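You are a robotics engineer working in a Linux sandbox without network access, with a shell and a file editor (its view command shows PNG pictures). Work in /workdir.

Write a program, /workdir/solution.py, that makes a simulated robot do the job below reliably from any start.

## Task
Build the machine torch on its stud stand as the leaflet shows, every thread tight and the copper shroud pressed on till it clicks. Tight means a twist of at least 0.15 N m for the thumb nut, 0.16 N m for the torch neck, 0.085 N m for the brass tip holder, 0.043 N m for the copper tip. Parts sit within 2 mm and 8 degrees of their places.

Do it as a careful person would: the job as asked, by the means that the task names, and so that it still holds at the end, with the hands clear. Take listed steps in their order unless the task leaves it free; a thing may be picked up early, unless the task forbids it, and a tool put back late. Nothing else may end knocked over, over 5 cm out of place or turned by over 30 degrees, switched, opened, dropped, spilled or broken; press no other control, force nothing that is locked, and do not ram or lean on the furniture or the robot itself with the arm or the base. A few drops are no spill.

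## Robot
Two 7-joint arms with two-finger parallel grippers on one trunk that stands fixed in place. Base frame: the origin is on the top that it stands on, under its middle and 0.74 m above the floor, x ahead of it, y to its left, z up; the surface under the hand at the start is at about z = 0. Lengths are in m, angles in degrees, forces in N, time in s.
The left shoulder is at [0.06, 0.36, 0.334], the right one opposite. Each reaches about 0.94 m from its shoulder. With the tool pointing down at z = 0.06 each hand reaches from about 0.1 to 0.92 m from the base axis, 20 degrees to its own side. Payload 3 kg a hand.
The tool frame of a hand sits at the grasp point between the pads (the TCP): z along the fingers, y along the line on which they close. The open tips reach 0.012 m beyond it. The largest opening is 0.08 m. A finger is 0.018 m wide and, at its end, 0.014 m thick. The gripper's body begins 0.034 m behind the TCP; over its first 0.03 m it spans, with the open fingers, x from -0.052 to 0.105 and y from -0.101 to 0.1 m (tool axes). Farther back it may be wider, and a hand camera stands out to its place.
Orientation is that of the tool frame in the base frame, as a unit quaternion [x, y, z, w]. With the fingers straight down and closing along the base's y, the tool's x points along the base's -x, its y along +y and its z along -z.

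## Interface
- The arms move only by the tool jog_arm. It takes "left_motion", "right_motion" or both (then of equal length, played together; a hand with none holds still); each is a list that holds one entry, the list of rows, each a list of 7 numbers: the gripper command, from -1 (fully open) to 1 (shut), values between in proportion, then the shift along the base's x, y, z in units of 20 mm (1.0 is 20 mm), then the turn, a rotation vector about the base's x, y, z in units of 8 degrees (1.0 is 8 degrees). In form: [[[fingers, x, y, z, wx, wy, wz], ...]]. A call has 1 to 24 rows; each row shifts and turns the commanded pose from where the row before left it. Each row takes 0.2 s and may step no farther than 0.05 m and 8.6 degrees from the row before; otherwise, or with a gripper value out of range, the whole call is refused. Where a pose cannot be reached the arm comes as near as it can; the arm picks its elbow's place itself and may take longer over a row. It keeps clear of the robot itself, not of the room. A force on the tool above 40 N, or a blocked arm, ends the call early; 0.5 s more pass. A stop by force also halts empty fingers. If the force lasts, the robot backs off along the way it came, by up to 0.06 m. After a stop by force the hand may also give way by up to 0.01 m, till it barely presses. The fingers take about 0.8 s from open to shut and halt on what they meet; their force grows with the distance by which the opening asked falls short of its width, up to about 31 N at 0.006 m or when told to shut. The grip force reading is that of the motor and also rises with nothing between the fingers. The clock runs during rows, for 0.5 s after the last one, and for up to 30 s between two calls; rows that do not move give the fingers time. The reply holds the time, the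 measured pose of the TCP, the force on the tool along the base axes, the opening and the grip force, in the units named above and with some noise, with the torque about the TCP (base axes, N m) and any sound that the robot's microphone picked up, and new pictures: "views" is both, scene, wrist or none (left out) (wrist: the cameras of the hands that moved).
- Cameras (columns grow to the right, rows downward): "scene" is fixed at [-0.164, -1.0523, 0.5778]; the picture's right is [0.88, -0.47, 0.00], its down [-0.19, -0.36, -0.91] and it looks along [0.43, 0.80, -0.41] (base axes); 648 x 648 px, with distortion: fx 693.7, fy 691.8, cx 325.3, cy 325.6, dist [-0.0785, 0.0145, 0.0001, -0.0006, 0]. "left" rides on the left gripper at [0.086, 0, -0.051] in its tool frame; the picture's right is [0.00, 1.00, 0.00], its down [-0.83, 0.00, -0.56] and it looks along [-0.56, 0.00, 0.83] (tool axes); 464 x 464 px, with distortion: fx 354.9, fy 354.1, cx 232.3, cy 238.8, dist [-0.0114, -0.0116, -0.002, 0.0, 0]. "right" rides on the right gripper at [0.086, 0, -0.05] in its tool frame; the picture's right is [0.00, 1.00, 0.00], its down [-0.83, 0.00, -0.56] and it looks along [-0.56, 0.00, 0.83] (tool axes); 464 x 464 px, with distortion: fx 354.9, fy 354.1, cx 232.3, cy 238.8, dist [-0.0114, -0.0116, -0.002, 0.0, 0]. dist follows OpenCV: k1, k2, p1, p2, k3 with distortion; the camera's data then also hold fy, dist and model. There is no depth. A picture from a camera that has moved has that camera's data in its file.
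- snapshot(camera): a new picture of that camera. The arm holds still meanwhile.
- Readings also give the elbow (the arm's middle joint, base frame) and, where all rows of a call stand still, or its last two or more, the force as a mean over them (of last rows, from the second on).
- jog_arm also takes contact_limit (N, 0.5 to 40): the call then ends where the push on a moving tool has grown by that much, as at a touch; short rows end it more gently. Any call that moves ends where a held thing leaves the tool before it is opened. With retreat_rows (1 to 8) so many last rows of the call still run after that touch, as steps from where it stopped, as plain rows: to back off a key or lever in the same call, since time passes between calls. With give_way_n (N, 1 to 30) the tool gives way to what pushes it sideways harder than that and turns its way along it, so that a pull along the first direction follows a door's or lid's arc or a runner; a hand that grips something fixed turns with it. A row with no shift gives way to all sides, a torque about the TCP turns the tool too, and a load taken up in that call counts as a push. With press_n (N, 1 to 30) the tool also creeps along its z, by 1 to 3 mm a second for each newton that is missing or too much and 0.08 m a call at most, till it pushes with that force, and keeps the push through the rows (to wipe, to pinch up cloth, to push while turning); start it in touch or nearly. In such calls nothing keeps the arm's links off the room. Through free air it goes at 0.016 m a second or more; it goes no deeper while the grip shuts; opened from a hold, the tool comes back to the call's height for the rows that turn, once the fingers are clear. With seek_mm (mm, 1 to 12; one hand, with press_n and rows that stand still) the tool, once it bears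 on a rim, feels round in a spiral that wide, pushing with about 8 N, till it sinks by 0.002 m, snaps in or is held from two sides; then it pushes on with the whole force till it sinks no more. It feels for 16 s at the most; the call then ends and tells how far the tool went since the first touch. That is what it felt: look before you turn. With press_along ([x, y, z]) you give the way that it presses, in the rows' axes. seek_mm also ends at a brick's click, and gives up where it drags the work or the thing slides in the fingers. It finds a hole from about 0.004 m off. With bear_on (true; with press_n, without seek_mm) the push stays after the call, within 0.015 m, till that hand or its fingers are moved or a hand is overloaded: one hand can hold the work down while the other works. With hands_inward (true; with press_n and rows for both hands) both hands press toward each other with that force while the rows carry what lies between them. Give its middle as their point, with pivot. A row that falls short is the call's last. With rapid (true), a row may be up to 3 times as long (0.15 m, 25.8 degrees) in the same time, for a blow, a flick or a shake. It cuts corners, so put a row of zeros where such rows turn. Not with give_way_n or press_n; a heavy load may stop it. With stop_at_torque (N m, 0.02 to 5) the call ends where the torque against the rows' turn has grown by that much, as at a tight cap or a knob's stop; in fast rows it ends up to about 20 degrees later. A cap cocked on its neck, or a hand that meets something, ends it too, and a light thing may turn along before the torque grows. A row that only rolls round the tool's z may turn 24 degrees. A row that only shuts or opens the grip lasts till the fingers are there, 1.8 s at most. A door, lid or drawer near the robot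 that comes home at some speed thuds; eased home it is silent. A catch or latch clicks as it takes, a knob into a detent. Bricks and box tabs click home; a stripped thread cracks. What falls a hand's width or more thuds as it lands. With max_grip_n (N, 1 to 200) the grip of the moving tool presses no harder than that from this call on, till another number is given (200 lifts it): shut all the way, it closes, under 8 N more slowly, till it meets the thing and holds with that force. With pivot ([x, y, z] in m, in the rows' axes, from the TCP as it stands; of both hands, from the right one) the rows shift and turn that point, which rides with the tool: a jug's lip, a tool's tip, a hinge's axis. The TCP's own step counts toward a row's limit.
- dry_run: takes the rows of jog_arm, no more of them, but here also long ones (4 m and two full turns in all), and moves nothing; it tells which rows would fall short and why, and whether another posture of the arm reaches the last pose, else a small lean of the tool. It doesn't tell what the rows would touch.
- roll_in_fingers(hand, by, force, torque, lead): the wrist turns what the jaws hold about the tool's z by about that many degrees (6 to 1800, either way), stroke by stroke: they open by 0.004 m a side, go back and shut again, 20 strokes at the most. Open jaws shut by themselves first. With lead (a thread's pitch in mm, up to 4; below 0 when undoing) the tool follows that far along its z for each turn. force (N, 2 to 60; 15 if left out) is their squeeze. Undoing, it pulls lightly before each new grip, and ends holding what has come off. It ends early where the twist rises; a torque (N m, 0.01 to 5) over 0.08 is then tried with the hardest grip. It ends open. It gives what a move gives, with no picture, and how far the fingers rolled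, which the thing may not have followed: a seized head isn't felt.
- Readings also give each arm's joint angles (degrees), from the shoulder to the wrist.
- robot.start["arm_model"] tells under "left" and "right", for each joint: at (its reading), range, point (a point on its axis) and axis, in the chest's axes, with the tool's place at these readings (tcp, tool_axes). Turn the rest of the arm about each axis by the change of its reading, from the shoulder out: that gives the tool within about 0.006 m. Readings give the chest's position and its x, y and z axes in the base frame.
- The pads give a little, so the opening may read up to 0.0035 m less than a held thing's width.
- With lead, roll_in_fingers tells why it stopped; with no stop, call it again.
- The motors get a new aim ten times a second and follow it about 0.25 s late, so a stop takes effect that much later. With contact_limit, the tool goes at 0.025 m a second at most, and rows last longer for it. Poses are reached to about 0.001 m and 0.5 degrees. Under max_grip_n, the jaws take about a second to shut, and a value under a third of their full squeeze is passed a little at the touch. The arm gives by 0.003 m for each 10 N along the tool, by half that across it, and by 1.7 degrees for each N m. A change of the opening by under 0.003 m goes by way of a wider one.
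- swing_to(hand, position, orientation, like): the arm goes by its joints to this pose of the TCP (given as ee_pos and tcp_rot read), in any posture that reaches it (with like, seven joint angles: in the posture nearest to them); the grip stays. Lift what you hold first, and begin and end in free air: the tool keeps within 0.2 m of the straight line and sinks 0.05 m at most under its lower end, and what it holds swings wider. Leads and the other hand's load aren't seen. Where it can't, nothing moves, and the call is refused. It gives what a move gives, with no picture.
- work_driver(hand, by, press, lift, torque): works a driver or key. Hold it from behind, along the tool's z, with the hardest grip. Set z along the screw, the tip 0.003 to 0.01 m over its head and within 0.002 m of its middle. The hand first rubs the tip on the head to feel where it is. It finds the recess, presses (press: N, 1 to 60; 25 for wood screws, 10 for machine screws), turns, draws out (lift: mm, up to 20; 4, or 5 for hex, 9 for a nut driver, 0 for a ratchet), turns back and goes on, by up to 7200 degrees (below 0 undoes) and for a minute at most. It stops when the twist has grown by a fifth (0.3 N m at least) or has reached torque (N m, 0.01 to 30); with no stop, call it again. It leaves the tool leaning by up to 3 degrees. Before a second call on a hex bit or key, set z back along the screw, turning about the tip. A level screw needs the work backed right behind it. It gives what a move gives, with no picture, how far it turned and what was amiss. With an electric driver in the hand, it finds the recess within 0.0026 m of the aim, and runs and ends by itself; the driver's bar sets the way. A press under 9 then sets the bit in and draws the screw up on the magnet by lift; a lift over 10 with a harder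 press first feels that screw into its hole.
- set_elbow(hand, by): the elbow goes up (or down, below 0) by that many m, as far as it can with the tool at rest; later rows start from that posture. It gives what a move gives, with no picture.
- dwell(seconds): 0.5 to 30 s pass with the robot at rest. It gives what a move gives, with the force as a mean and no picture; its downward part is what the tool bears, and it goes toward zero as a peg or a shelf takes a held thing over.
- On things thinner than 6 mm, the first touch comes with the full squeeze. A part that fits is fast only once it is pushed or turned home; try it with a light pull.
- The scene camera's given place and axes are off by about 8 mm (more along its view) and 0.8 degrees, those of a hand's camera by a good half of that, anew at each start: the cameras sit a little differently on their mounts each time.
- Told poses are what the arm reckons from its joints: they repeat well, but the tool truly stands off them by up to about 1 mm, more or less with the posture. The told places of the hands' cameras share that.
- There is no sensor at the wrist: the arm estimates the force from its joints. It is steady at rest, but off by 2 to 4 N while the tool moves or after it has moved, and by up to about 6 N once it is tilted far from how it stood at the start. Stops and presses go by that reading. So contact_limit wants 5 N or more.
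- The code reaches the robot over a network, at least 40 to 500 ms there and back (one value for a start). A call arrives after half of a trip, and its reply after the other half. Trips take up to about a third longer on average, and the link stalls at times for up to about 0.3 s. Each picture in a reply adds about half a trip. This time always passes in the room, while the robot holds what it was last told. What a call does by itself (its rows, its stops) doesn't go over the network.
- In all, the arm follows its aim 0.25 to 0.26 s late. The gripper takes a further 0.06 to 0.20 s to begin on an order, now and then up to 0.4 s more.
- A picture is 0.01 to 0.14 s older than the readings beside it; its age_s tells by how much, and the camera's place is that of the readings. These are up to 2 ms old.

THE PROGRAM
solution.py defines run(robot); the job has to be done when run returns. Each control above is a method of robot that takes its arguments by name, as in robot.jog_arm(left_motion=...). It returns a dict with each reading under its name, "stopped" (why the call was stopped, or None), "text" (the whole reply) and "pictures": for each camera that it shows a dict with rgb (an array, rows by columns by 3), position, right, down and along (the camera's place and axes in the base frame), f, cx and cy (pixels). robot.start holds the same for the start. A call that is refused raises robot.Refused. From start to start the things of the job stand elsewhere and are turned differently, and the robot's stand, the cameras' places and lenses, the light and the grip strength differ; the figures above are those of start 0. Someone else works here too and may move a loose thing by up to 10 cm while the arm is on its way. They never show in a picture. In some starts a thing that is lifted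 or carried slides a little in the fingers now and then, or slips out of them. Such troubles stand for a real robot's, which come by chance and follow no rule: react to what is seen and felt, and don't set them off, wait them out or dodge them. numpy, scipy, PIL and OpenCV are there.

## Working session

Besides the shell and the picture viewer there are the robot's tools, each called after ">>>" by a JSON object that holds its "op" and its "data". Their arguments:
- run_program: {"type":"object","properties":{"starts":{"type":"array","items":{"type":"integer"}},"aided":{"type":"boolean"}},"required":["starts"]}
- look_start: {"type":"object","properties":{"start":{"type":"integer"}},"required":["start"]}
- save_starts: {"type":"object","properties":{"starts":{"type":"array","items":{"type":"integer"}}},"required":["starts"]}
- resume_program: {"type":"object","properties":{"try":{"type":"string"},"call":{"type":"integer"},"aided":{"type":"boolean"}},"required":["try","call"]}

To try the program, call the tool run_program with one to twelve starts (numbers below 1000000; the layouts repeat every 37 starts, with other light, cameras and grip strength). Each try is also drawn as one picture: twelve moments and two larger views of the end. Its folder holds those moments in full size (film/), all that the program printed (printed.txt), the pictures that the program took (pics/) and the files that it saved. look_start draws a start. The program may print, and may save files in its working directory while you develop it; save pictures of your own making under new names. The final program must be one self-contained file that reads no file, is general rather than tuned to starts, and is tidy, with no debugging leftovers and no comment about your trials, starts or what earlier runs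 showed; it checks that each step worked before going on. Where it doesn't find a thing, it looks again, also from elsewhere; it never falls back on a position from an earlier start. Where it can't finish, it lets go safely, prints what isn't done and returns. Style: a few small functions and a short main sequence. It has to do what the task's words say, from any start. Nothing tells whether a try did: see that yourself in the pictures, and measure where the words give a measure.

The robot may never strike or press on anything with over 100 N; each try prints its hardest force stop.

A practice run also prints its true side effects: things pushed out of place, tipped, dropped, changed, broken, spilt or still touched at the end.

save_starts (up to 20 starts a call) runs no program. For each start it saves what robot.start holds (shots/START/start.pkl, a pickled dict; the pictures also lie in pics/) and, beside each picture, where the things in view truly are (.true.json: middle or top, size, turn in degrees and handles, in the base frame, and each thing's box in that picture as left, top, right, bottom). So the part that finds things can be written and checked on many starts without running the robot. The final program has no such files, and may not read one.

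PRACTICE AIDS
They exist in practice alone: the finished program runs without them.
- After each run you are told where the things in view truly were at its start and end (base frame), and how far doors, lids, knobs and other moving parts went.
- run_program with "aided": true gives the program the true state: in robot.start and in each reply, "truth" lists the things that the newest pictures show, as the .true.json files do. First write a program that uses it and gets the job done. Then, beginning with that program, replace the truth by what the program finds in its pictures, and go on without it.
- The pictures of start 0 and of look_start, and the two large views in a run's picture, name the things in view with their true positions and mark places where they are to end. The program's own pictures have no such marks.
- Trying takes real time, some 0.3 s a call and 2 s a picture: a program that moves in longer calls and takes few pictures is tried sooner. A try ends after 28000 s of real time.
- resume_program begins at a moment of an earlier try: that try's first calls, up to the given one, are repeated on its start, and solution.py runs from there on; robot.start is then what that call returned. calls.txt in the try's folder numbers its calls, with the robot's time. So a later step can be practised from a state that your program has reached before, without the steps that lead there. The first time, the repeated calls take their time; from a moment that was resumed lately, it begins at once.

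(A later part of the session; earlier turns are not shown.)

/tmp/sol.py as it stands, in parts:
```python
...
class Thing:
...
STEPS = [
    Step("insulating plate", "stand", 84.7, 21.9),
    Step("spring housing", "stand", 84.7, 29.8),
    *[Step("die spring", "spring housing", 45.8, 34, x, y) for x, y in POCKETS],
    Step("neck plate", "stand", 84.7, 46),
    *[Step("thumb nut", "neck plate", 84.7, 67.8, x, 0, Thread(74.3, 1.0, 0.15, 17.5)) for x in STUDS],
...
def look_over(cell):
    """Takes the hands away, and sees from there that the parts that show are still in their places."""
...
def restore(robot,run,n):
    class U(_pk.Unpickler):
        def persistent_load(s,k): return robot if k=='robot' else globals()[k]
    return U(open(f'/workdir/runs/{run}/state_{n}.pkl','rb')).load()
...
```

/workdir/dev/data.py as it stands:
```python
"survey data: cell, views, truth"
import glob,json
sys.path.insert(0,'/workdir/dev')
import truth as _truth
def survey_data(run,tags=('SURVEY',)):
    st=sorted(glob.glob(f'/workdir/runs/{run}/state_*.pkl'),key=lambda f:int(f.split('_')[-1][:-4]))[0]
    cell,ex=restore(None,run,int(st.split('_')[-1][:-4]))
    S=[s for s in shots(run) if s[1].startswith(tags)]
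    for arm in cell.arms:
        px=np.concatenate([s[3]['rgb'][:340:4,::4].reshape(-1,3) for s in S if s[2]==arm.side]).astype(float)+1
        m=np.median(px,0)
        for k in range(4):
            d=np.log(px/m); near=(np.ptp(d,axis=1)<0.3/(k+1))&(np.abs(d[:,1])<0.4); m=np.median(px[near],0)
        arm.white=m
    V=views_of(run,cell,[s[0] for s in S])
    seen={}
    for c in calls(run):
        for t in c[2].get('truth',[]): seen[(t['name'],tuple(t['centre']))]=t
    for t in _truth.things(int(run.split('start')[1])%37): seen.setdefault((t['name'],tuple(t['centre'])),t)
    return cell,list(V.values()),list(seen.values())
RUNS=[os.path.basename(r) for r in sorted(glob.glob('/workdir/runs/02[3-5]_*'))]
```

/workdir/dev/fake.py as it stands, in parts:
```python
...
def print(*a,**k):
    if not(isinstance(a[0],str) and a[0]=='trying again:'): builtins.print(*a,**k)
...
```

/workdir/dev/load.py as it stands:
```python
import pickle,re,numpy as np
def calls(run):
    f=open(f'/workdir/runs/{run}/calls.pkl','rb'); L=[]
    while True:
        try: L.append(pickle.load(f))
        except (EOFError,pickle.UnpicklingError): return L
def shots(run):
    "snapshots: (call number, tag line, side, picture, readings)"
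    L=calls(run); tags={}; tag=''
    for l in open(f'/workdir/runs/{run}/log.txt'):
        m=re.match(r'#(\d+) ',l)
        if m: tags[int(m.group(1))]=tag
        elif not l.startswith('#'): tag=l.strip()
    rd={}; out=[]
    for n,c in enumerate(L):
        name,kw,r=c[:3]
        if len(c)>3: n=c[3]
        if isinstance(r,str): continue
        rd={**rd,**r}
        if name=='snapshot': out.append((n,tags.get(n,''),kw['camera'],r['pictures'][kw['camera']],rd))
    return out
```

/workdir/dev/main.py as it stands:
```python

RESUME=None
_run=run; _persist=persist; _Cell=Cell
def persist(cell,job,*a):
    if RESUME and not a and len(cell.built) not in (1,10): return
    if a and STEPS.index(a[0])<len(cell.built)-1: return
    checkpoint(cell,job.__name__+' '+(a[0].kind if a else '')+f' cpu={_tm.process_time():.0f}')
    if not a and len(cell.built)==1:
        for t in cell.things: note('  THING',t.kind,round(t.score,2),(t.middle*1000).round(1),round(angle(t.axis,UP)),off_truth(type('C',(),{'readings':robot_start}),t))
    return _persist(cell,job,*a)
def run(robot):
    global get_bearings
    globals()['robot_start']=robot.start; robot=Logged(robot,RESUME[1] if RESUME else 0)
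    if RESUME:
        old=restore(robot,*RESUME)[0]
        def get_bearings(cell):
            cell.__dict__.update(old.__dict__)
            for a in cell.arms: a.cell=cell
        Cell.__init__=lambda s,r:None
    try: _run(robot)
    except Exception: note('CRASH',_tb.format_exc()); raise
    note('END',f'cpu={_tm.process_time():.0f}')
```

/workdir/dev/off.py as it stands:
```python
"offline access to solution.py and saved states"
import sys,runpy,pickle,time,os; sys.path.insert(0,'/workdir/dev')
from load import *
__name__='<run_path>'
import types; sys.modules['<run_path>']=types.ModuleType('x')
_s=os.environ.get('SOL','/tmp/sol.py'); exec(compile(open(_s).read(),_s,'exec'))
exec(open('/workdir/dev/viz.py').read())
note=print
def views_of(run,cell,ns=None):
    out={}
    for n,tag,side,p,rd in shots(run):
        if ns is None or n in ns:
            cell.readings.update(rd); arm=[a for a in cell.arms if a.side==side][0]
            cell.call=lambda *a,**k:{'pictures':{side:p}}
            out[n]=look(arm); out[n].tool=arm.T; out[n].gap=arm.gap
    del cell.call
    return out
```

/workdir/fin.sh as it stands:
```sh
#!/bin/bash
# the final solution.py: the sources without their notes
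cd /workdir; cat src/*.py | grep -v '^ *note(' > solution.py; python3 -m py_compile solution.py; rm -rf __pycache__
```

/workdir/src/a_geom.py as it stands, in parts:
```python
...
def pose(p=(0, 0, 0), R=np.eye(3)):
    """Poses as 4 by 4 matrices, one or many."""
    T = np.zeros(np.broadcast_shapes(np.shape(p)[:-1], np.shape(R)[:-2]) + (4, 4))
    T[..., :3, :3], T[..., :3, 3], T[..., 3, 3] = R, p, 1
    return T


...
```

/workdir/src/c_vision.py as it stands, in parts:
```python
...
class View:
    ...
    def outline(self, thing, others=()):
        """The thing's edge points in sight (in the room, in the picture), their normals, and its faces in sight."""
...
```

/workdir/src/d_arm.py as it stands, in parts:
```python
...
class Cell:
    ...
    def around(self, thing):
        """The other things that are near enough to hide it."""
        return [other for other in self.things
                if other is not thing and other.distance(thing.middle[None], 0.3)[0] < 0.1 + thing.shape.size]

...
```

```bash
cd /workdir && cat > /tmp/und.py <<'E'
import ast,builtins,symtable,sys,re
src=open('solution.py').read()
st=symtable.symtable(src,'s','exec')
glob={s.get_name() for s in st.get_symbols() if s.is_assigned() or s.is_imported() or s.is_namespace()}
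def walk(t):
    for s in t.get_symbols():
        if s.is_global() and s.is_referenced() and s.get_name() not in glob and not hasattr(builtins,s.get_name()):
            print('undefined',t.get_name(),s.get_name())
    for c in t.get_children(): walk(c)
walk(st)
for g in sorted(glob):
    if len(re.findall(r'\b'+g+r'\b',src))<2: print('unused',g)
t=ast.parse(src)
for n in ast.walk(t):
    if isinstance(n,ast.FunctionDef) and len(re.findall(r'\b'+n.name+r'\b',src))<2: print('unused def',n.name)
print(max(map(len,src.split('\n'))))
E
python /tmp/und.py; diff -r src_old10 src | head -200; grep -n "def views_round" -A28 solution.py; grep -n "def outline" -A25 solution.py; grep -n "def in_sight" -A12 solution.py
```

```text
135
diff -r src_old10/a_geom.py src/a_geom.py
45,51d44
< def shortest_turn(a, b):
<     axis = np.cross(a, b)
<     if np.linalg.norm(axis) < 1e-9:
<         axis = np.cross(a, [0.3, 0.5, 0.8])
<     return turn(axis, angle(a, b))
< 
< 
diff -r src_old10/d_arm.py src/d_arm.py
261c261,262
<         cost = self.effort(first) + np.maximum(0, 12 - self.chain.slack(Q)) / 6 + np.maximum(0, 0.035 - near) * 150 * (1 + self.cell.mishaps)
---
>         cost = self.effort(first) + np.maximum(0, 12 - self.chain.slack(Q)) / 6
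>         cost += np.maximum(0, 0.035 - near) * 150 * (1 + self.cell.mishaps)
diff -r src_old10/f_plan.py src/f_plan.py
44c44
<     return np.array(list(zip(T, [width] * len(T), pitch, cost + yaw / 12)), HOLD)[clear]
---
>     return np.array(list(zip(T, [width] * len(T), pitch, cost + abs(yaw) / 12)), HOLD)[clear]
51c51
<     options = [band_holds(shape, band, yaw, scant) for band in bands for yaw in (0, 30)[:1 + band.hexagon]]
---
>     options = [band_holds(shape, band, yaw, scant) for band in bands for yaw in ((0, -15, 15, 30) if band.hexagon else (0,))]
diff -r src_old10/h_build.py src/h_build.py
119,121c119,121
<         """Turns on with a firm grip till the twist is over the least, and then till the fingers slip."""
<         arm = self.arm
<         for _ in range(4):
---
>         """Turns on with a firm grip, on till the fingers slip, until the twist has been over the least in two strokes."""
>         arm, felt = self.arm, 0
>         for _ in range(7):
126a127,128
>                 felt += 1
>             if felt == 2:
257,258c259,273
< def stand_clear(cell):
<     """Takes both hands, empty, away from the work."""
---
> def look_over(cell):
>     """Takes the hands away, and sees from there that the parts that show are still in their places."""
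>     for view in views_round(cell, cell.built[0].at(0.09), 0.38, 1):
>         for part in cell.built:
>             others = cell.around(part)
>             if view.outline(part, others)[-1] > 0.4:
>                 if not in_sight(track(part, [view], (1.5, 1.5, 1.5, 0.001, 0.001, 1), others), view, others):
>                     raise Failed(f"the {part.kind} no longer shows in its place")
> 
> 
> def give_up(cell, failure):
>     """Tells what is not done, and takes both hands, empty, away from the work."""
>     print("stopped:", failure)
>     for step in STEPS[max(0, len(cell.built) - 1):]:
>         print("not done:", step.kind)
263,264c278,279
<     except (Failed, Mishap) as failure:
<         print("the hands may not be clear:", failure)
---
>     except (Mishap, cell.robot.Refused) as mishap:
>         print("the hands may not be clear:", mishap)
270c285
<         get_bearings(cell)
---
>         persist(cell, get_bearings)
274a290,291
>             print("done:", step.kind)
>         persist(cell, look_over)
277,278c294
<         print(f"stopped: {failure}. Not done:", ", ".join(step.kind for step in STEPS[max(0, len(cell.built) - 1):]))
<     stand_clear(cell)
---
>         give_up(cell, failure)
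1411:def views_round(cell, point, distance, count=2, others=()):
1412-    """Pictures of the point from different sides, taken by the arm that is best placed for it."""
1413-    options = grid(np.arange(0, 360, 30), np.array([54, 66, 78]), np.array([0, 0.04, 0.12]), np.array([0, 180]))
1414-    goals = np.array([viewpoint(point, bearing, dip, distance + back, roll) for bearing, dip, back, roll in options])
1415-    probes = point + 0.01 * np.vstack([np.eye(3), -np.eye(3)[:2]])
1416-    costs = options @ [0, 0.04, 25, 0.005] + [6 * hidden(probes, (goal @ CAMERA)[:3, 3], others).mean() for goal in goals]
1417-    views, free = [], np.ones(len(options), bool)
1418-    for arm in sorted(cell.arms, key=lambda arm: arm.unease(point)):
1419-        arm.other.make_room(point)
1420-        while len(views) < count and (k := arm.go_to_any(goals[free], costs[free])) is not None:
1421-            views.append(look(arm))
1422-            free &= np.abs((options[:, 0] - options[free][k, 0] + 180) % 360 - 180) > 75
1423-        if len(views) == count:
1424-            break
1425-    return views
1426-
1427-
1428-def refresh(cell, views, target=None):
1429-    """Brings what is known of the loose parts up to date with the views."""
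1430-    for thing in sorted(cell.loose, key=lambda thing: thing is not target):
1431-        others = cell.around(thing)
1432-        middles = [thing.T @ pose(thing.shape.middle)]
1433-        if thing is target:
1434-            middles += list(climb(thing.kind, thing.middle, [(view, view.unexplained(others)) for view in views], others))
1435-        elif sum(view.outline(thing, others)[-1] > 0.6 for view in views) < 2:
1436-            continue
1437-        seen = settle_on(thing.kind, middles, views, others)
1438-        if thing is target and seen.score < 0.45:
1439-            rivals = candidates(thing.kind, views, [other for other in cell.things if other is not thing], 3)
138:    def outline(self, z, step):
139-        """Evenly spaced points round the side at height z, and the tangents there."""
140-        turns = (np.arange(181) + 0.5) * np.pi / 90
141-        corners = self.outermost(np.column_stack([np.cos(turns), np.sin(turns)]), z)
142-        along = np.r_[0, np.cumsum(np.linalg.norm(np.diff(corners, axis=0), axis=1) + 1e-12)]
143-        count = max(10, round(along[-1] / step))
144-        s = (np.arange(count) + 0.5) / count * along[-1]
145-        here, ahead = (np.column_stack([np.interp(s + d, along, c) for c in corners.T]) for d in (0, 1e-5))
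146-        return here, unit(ahead - here)
147-
148-    @cached_property
149-    def corners(self):
150-        return np.vstack([self.outline(z, (self.a + self.b + self.r0) / 5)[0] for z in (self.z0, self.z1)])
151-
152-    def flanks(self, eye, step):
153-        """Points and tangents of the two lines along which the side turns away from the eye."""
154-        z = self.z0 + (self.z1 - self.z0) * np.linspace(0, 1, 2 * max(1, round((self.z1 - self.z0) / step)) + 1)[1::2]
155-        turns = (np.arange(180) + 0.5) * np.pi / 90
156-        normals = np.column_stack([np.cos(turns), np.sin(turns)])
157-        slope = (self.r0 - self.r1) / (self.z1 - self.z0)
158-        to_eye = eye - self.outermost(normals, self.z0)
159-        facing = (to_eye[:, :2] * normals).sum(1) + slope * to_eye[:, 2] > 0
160-        rims = normals[facing != np.roll(facing, 1)]
161-        ends = [self.outermost(rims, height) for height in (self.z0, self.z1)]
162-        return self.outermost(np.repeat(rims, len(z), 0), np.tile(z, len(rims))), np.repeat(unit(ends[1] - ends[0]), len(z), 0)
163-
--
455:    def outline(self, thing, others=()):
456-        """The thing's edge points in sight (in the room, in the picture), their normals, and its faces in sight."""
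457-        edges, tangents, skin, colours = thing.shape.seen_from(apply(inv(thing.T), self.eye))
458-        P = apply(thing.T, np.vstack([edges, skin]))
459-        xy = self.project(P)
460-        covers = [*others, *(load for load in self.carried if load.kind != thing.kind)]
461-        shown = self.shows(P, xy) & ~hidden(P, self.eye, covers)
462-        a, b = np.flatnonzero(shown[:len(edges)]), shown[len(edges):]
463-        along = unit(self.project(P[a] + 1e-4 * tangents[a] @ thing.T[:3, :3].T) - xy[a])
464-        return P[a], xy[a], along @ QUARTER, xy[len(edges):][b], colours[b], shown.mean()
465-
466-    def find_edges(self, xy, normals, width):
467-        """For each point, the offset along its normal to the likeliest edge, and how clear that edge is (0 to 1)."""
468-        offsets = np.arange(-width - 1, width + 1.01, 0.5)
469-        line = xy[:, None] + offsets[:, None] * normals[:, None]
470-        profiles = [sample(self.tones, line + k * (normals @ QUARTER)[:, None]) for k in (-1, 0, 1)]
471-        profile = sum(profiles) / 3
472-        slope = np.linalg.norm(profile[:, 2:] - profile[:, :-2], axis=2)
473-        left, middle, right = slope[:, :-2], slope[:, 1:-1], slope[:, 2:]
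474-        power = np.maximum(middle ** 2 - 0.5 * ((profiles[2] - profiles[0])[:, 2:-2] ** 2).sum(2), 0)   # a crossing edge has none
475-        offsets = offsets[2:-2]
476-        merit = power ** 0.25 * (middle >= left) * (middle >= right) * np.exp(-0.7 * (offsets / width) ** 2)
477-        best = np.arange(len(xy)), merit.argmax(1)
478-        l, m, r = left[best], middle[best], right[best]
479-        between = np.clip(0.25 * (l - r) / np.minimum(l - 2 * m + r, -1e-9), -0.3, 0.3)
480-        return offsets[best[1]] + between, (merit[best] > 0) * power[best] / (power[best] + EDGE ** 2)
595:def in_sight(thing, view, others):
596-    """Whether the view bears the thing out, as far as it can show it."""
597-    return rate(thing, [view], others, TRUST) >= FAINT * min(1, view.outline(thing, others)[-1] / 0.6)
598-
599-
600-def spots(shape, sights, places):
601-    """Of the places, those where two or more views show a patch of the shape's colours, the best first."""
602-    bits = np.bitwise_or.reduce(shape.colours[shape.colours != BIT["white"]])
603-    small_and_grey = not shape.hues and shape.round
604-    total, count = np.zeros((2, len(places)))
605-    for view, colours in sights:
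606-        xy = view.project(places)
607-        shown = view.shows(places, xy)
```

```bash
cd /workdir && cat dev/fk.sh; ls dev; cat mk.sh; wc -l dev/*.py; cat dev/fake.py 2>/dev/null | head -120
```

```text
#!/bin/bash
cd /workdir; ./mk.sh; export OMP_NUM_THREADS=1
python3 dev/fake.py $1 > /tmp/f1 2>&1 & python3 dev/fake.py $2 > /tmp/f2 2>&1; wait; cat /tmp/f1 /tmp/f2 | cut -c1-${3:-420}
at.py
cmp.py
cols.py
cons.py
cover.py
crops.py
data.py
dbg.py
dbg2.py
dims.py
dims2.py
e1.py
e10.py
e2.py
e3.py
e4.py
e5.py
e6.py
e7.py
e8.py
e9.py
ed.py
f.sh
fake.py
fk.sh
guard.py
harness.py
inhand.py
lg.sh
lib0.py
load.py
lowrate.py
main.py
mont.py
nutc.py
nutf.py
nutset.py
nuttest.py
nuttest2.py
off.py
pads.py
pads2.py
pads3.py
parts.py
refus.py
replay.py
sh.py
tf.sh
tfind.py
tm.py
truth.py
twist.py
verify.py
viz.py
why.py
x.py
#!/bin/bash
# no argument: /tmp/sol.py for offline use; with dev/main.py: solution.py for tries
cd /workdir; cat src/*.py dev/harness.py > /tmp/sol.py; python3 -m py_compile /tmp/sol.py
[ -n "$1" ] && cat /tmp/sol.py "$@" > solution.py; true
    9 dev/at.py
   38 dev/cmp.py
   21 dev/cols.py
   15 dev/cons.py
   18 dev/cover.py
   10 dev/crops.py
   21 dev/data.py
   21 dev/dbg.py
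   12 dev/dbg2.py
   56 dev/dims.py
   51 dev/dims2.py
   16 dev/e1.py
   18 dev/e10.py
   24 dev/e2.py
   51 dev/e3.py
   95 dev/e4.py
   18 dev/e5.py
   28 dev/e6.py
    5 dev/e7.py
   31 dev/e8.py
   24 dev/e9.py
    7 dev/ed.py
   88 dev/fake.py
   32 dev/guard.py
   50 dev/harness.py
   14 dev/inhand.py
   71 dev/lib0.py
   21 dev/load.py
   29 dev/lowrate.py
   22 dev/main.py
   10 dev/mont.py
   10 dev/nutc.py
   25 dev/nutf.py
   33 dev/nutset.py
   24 dev/nuttest.py
   16 dev/nuttest2.py
   17 dev/off.py
   20 dev/pads.py
   40 dev/pads2.py
   25 dev/pads3.py
   16 dev/parts.py
   35 dev/refus.py
   40 dev/replay.py
   14 dev/sh.py
   22 dev/tfind.py
   13 dev/tm.py
    9 dev/truth.py
   10 dev/twist.py
   15 dev/verify.py
   21 dev/viz.py
   33 dev/why.py
  126 dev/x.py
 1490 total
exec(open('/workdir/dev/off.py').read()); exec(open('/workdir/dev/data.py').read())
import traceback
VERB=os.environ.get('V')
LOG=[]
def note(*a):
    s=' '.join(str(x) for x in a)
    if VERB and not s.startswith('   '): print(f'[{time.process_time()-T0:.0f}]',s,flush=True)
    LOG.append(a)
import builtins
def print(*a,**k):
    if not(isinstance(a[0],str) and a[0]=='trying again:'): builtins.print(*a,**k)
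class FakeRobot:
    class Refused(Exception): pass
    def __init__(s,cell): s.cell=cell; s.width=0; s.n=0; s.swings=0
    def out(s,arm,q,gap=None):
        T=arm.chain.forward(q)[0][0]; r={arm.side+'_joint angles':q,arm.side+'_ee_pos':T[:3,3],arm.side+'_tcp_rot':Rotation.from_matrix(T[:3,:3]).as_quat(),'stopped':None,'text':'',arm.side+'_moment':[0,0,0]}
        if gap is not None: r[arm.side+'_finger_gap']=gap
        s.n+=1; return r
    def swing_to(s,hand,position,like,orientation):
        s.swings+=1; return s.out([a for a in s.cell.arms if a.side==hand][0],np.array(like))
    def jog_arm(s,left_motion=None,right_motion=None,**o):
        arm=s.cell.arms[left_motion is None]; T=arm.aim; q=arm.q
        for r in (left_motion or right_motion)[0]:
            T=nudged(T,np.r_[np.array(r[1:4])*0.02,np.radians(np.array(r[4:])*8)])
            Q,ok=arm.chain.solve(T[None],q[None],5); q=Q[0]
        if not ok[0]: note('SHORT',arm.side,q.round(),sys._getframe(3).f_code.co_name,sys._getframe(4).f_code.co_name)
        g=arm.robot_gap(q)[0]
        if g<0.011 and sys._getframe(4).f_code.co_name not in('home_in','grip','let_go') and not all(a.T[2,3]>0.1 and np.linalg.norm(a.T[:3,3]-a.other.T[:3,3])<0.15 for a in s.cell.arms): note('GUARD',round(g*1000),sys._getframe(4).f_code.co_name)
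        return {**s.out(arm,q,max(0.04*(1-r[0]),s.width if r[0]>0.99 else 0)),'heard':'snap','text':'' if ok[0] else 'out of reach'}
class FV:
    def outline(s,*a): return [1]
def look(arm): return FV()
def refresh(*a): pass
def track(t,*a): return Thing(t.kind,t.T.copy(),1)
fit=track
def rate(*a): return 1
def off_truth(*a): return ''
def check_placed(*a): pass
_grip=grip
def grip(arm,thing,width): arm.cell.robot.width=width; _grip(arm,thing,width)
def lower(arm,seat,entry): arm.slide(seat@inv(arm.load.T)); return True
def sink(arm,seat,force): arm.slide(seat@inv(arm.load.T))
def _rd(s): s.heights=[0.003]
Screwing.run_down=_rd; Screwing.tighten=lambda s:None
def survey(*a): return []
def right_way_round(t,*a,**k): return t
_stroke=stroke
def stroke(arm,thing,tool,shift):
    _stroke(arm,thing,tool,shift); mode=os.environ.get('TOPPLE')
    if mode and thing.shape.height>1.5*thing.shape.width and abs(thing.axis[2])>0.9:
        w=unit(shift*[1,1,0]); ax=w if mode=='r' else np.cross(UP,w)
        m=thing.middle*[1,1,0]+w*0.008+UP*thing.shape.width/2
        thing.T=frame(m-ax*thing.shape.height/2,ax,UP); note('RAKE','toppled',thing.middle.round(3),round(float(arm.cell.elbow_room(thing.middle)),3))
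def load_layout(st):
    run=[r for r in RUNS if r.endswith('start'+st)][0]
    n=sorted(int(f.split('_')[-1][:-4]) for f in glob.glob(f'/workdir/runs/{run}/state_*.pkl'))[0]
    old,_=restore(None,run,n); R=type('R',(),{'start':old.readings}); cell=Cell(R); cell.robot=FakeRobot(cell)
    K,TR=pickle.load(open(f'/workdir/known_fake/{st}.pkl','rb')); cell.things=[Thing(*k) for k in K]
    for t in cell.things:
        if 'holder' in t.kind: t.T=t.T@pose(R=turn(UP,30))
    FIX={'9':('thumb nut',0,[0.35,-0.246,0]),'11':('thumb nut',1,[0.407,-0.267,0]),'19':('thumb nut',1,[0.464,-0.204,0]),'15':('insulator ring',None,[0.184,-0.554,0]),'23':('die spring',3,None)}
    if st in FIX:
        k,i,p=FIX[st]
        if i is not None: t=[t for t in cell.things if t.kind==k][i]; cell.things.remove(t)
        cell.things.append(Thing(k,pose(p if p else t.middle*[1,1,0]+[0,0,0.012]),0.5))
    if st=='23': cell.things.append(Thing('plate board',pose([0.345,0.46,0],turn(UP,-90))))
    if st=='34': t=[t for t in cell.things if t.kind=='thumb nut'][1]; t.T=pose([0.408,-0.009,0.0])
    cell.built=[t for t in cell.things if t.kind=='stand']
    return cell
if __name__!='x' and not os.environ.get('NORUN'):
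  for st in sys.argv[1].split(','):
    cell=load_layout(st); T0=time.process_time(); LOG.clear(); res='ok'
    import builtins
    try:
        for step in STEPS:
            if step is STEPS[0] or step.kind==RAKE: persist(cell,clear_the_stand)
            persist(cell,mount,step)
    except Failed as e: res=f'FAILED {step.kind if len(cell.built)>1 else ""} {e}'
    except Exception: traceback.print_exc(); res='CRASH'
    ev=[]
    for a in LOG:
        if a[0]=='PICK' and (a[3]>7 or a[4]): ev.append(f'{a[1].split()[-1]}:{a[3]}/p{a[4]:.0f}/t{a[6]}')
        elif a[0] in('ASIDE',): ev.append('ASIDE-'+a[1].split()[-1])
        elif a[0]=='MISHAP' and str(a[1]) not in ev: ev.append(str(a[1]))
        elif a[0]=='RAKE': ev.append(' '.join(map(str,a)))
        elif a[0]=='HANDOVER': ev.append('HO')
        elif a[0] in('SHORT','GUARD'): ev.append(' '.join(map(str,a)))
    print(st,res,f'{time.process_time()-T0:.0f}s calls {cell.robot.n} swings {cell.robot.swings}',' '.join(ev),flush=True)
```

```bash
cd /workdir && ./mk.sh && cat dev/off.py && grep -n "def at" -A4 solution.py && r=$(ls -d runs/033* | head -1); echo $r; ls $r | tail -8; grep -n "def restore" -A22 dev/harness.py
```

```text
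"offline access to solution.py and saved states"
import sys,runpy,pickle,time,os; sys.path.insert(0,'/workdir/dev')
from load import *
__name__='<run_path>'
import types; sys.modules['<run_path>']=types.ModuleType('x')
_s=os.environ.get('SOL','/tmp/sol.py'); exec(compile(open(_s).read(),_s,'exec'))
exec(open('/workdir/dev/viz.py').read())
note=print
def views_of(run,cell,ns=None):
    out={}
    for n,tag,side,p,rd in shots(run):
        if ns is None or n in ns:
            cell.readings.update(rd); arm=[a for a in cell.arms if a.side==side][0]
            cell.call=lambda *a,**k:{'pictures':{side:p}}
            out[n]=look(arm); out[n].tool=arm.T; out[n].gap=arm.gap
    del cell.call
    return out
268:    def at(self, z, x=0.0, y=0.0):
269-        return apply(self.T, [x, y, z])
270-
271-    @property
272-    def box(self):
--
641:def attitudes(kind):
642-    """The ways in which a thing of that kind may rest, and which of them are level."""
643-    if kind in FIXTURES:
644-        tilts = [(0, 0, yaw) for yaw in range(0, 360, 12)]
645-    elif kind in PLATES:
runs/033_start222
state_484.pkl
state_522.pkl
state_597.pkl
state_652.pkl
state_694.pkl
state_822.pkl
state_94.pkl
state_968.pkl
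41:def restore(robot,run,n):
42-    class U(_pk.Unpickler):
43-        def persistent_load(s,k): return robot if k=='robot' else globals()[k]
44-    return U(open(f'/workdir/runs/{run}/state_{n}.pkl','rb')).load()
45-def note(*a): pass
46-def off_truth(cell,thing):
47-    T=[t for t in cell.readings.get('truth',[]) if t['name']==thing.kind]
48-    if not T: return ''
49-    t=min(T,key=lambda t:np.linalg.norm(np.array(t['centre'])-thing.middle)); d=(thing.middle-t['centre'])*1000
50-    return f"<{d[0]:.0f} {d[1]:.0f} {d[2]:.0f} t{angle(thing.axis,UP):.0f}/{t['tilt']}>"
```

```bash
cd /workdir && cat > /tmp/lo.py <<'E'
exec(open('/workdir/dev/off.py').read())
run='033_start222'
ns=sorted(int(f.split('_')[-1][:-4]) for f in glob.glob(f'/workdir/runs/{run}/state_*.pkl'))
print(ns)
cell,_=restore(None,run,ns[-1])
print([t.kind for t in cell.built])
S=[s[0] for s in shots(run)]
V=views_of(run,cell,S[-1:])
for st in STEPS[len(cell.built)-1:]:
    t=Thing(st.kind,st.pose(cell)); cell.things=[x for x in cell.things if x.kind!=st.kind]+[t]; cell.built.append(t)
real=list(V.values())
_vr=views_round
def views_round(*a): return real
t0=time.time(); look_over(cell); print('ok',time.time()-t0)
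for part in cell.built:
    o=cell.around(part); print(part.kind, round(real[0].outline(part,o)[-1],2))
E
timeout 100 python /tmp/lo.py
```

```text
Traceback (most recent call last):
  File "/tmp/lo.py", line 3, in <module>
    ns=sorted(int(f.split('_')[-1][:-4]) for f in glob.glob(f'/workdir/runs/{run}/state_*.pkl'))
                                                  ^^^^
NameError: name 'glob' is not defined. Did you forget to import 'glob'?
```

```bash
cd /workdir && sed -i '1a import glob' /tmp/lo.py && timeout 100 python /tmp/lo.py
```

```text
[94, 249, 403, 445, 484, 522, 597, 652, 694, 822, 968, 1082, 1128, 1241, 1282, 1395]
['stand', 'insulating plate', 'spring housing', 'die spring', 'die spring', 'die spring', 'die spring', 'neck plate', 'thumb nut', 'thumb nut', 'torch neck', 'insulator ring', 'brass tip holder', 'gas diffuser', 'copper tip']
ok 4.461038112640381
stand 0.52
insulating plate 0.23
spring housing 0.24
die spring 0.0
die spring 0.0
die spring 0.0
die spring 0.0
neck plate 0.59
thumb nut 0.98
thumb nut 0.97
torch neck 0.62
insulator ring 0.0
brass tip holder 0.0
gas diffuser 0.0
copper tip 0.0
copper shroud 1.0
```

```bash
cd /workdir && ./fin.sh && cp solution.py /workdir/dev/solution_v035.txt && head -30 solution.py
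```

```text
"""Builds the machine torch on its stud stand, by the leaflet's twelve steps."""
import math
from dataclasses import dataclass, replace
from functools import cached_property, lru_cache
from itertools import islice

import cv2
import numpy as np
from scipy.optimize import least_squares
from scipy.spatial.transform import Rotation

X, Y, UP = np.eye(3)
MM = 0.001


class Failed(Exception):
    """The job cannot go on."""


class Mishap(Exception):
    """Something went wrong that another try may put right."""


# ------------------------------------------------------------------ geometry

def unit(v):
    v = np.asarray(v, float)
    return v / np.maximum(np.linalg.norm(v, axis=-1, keepdims=True), 1e-12)
```

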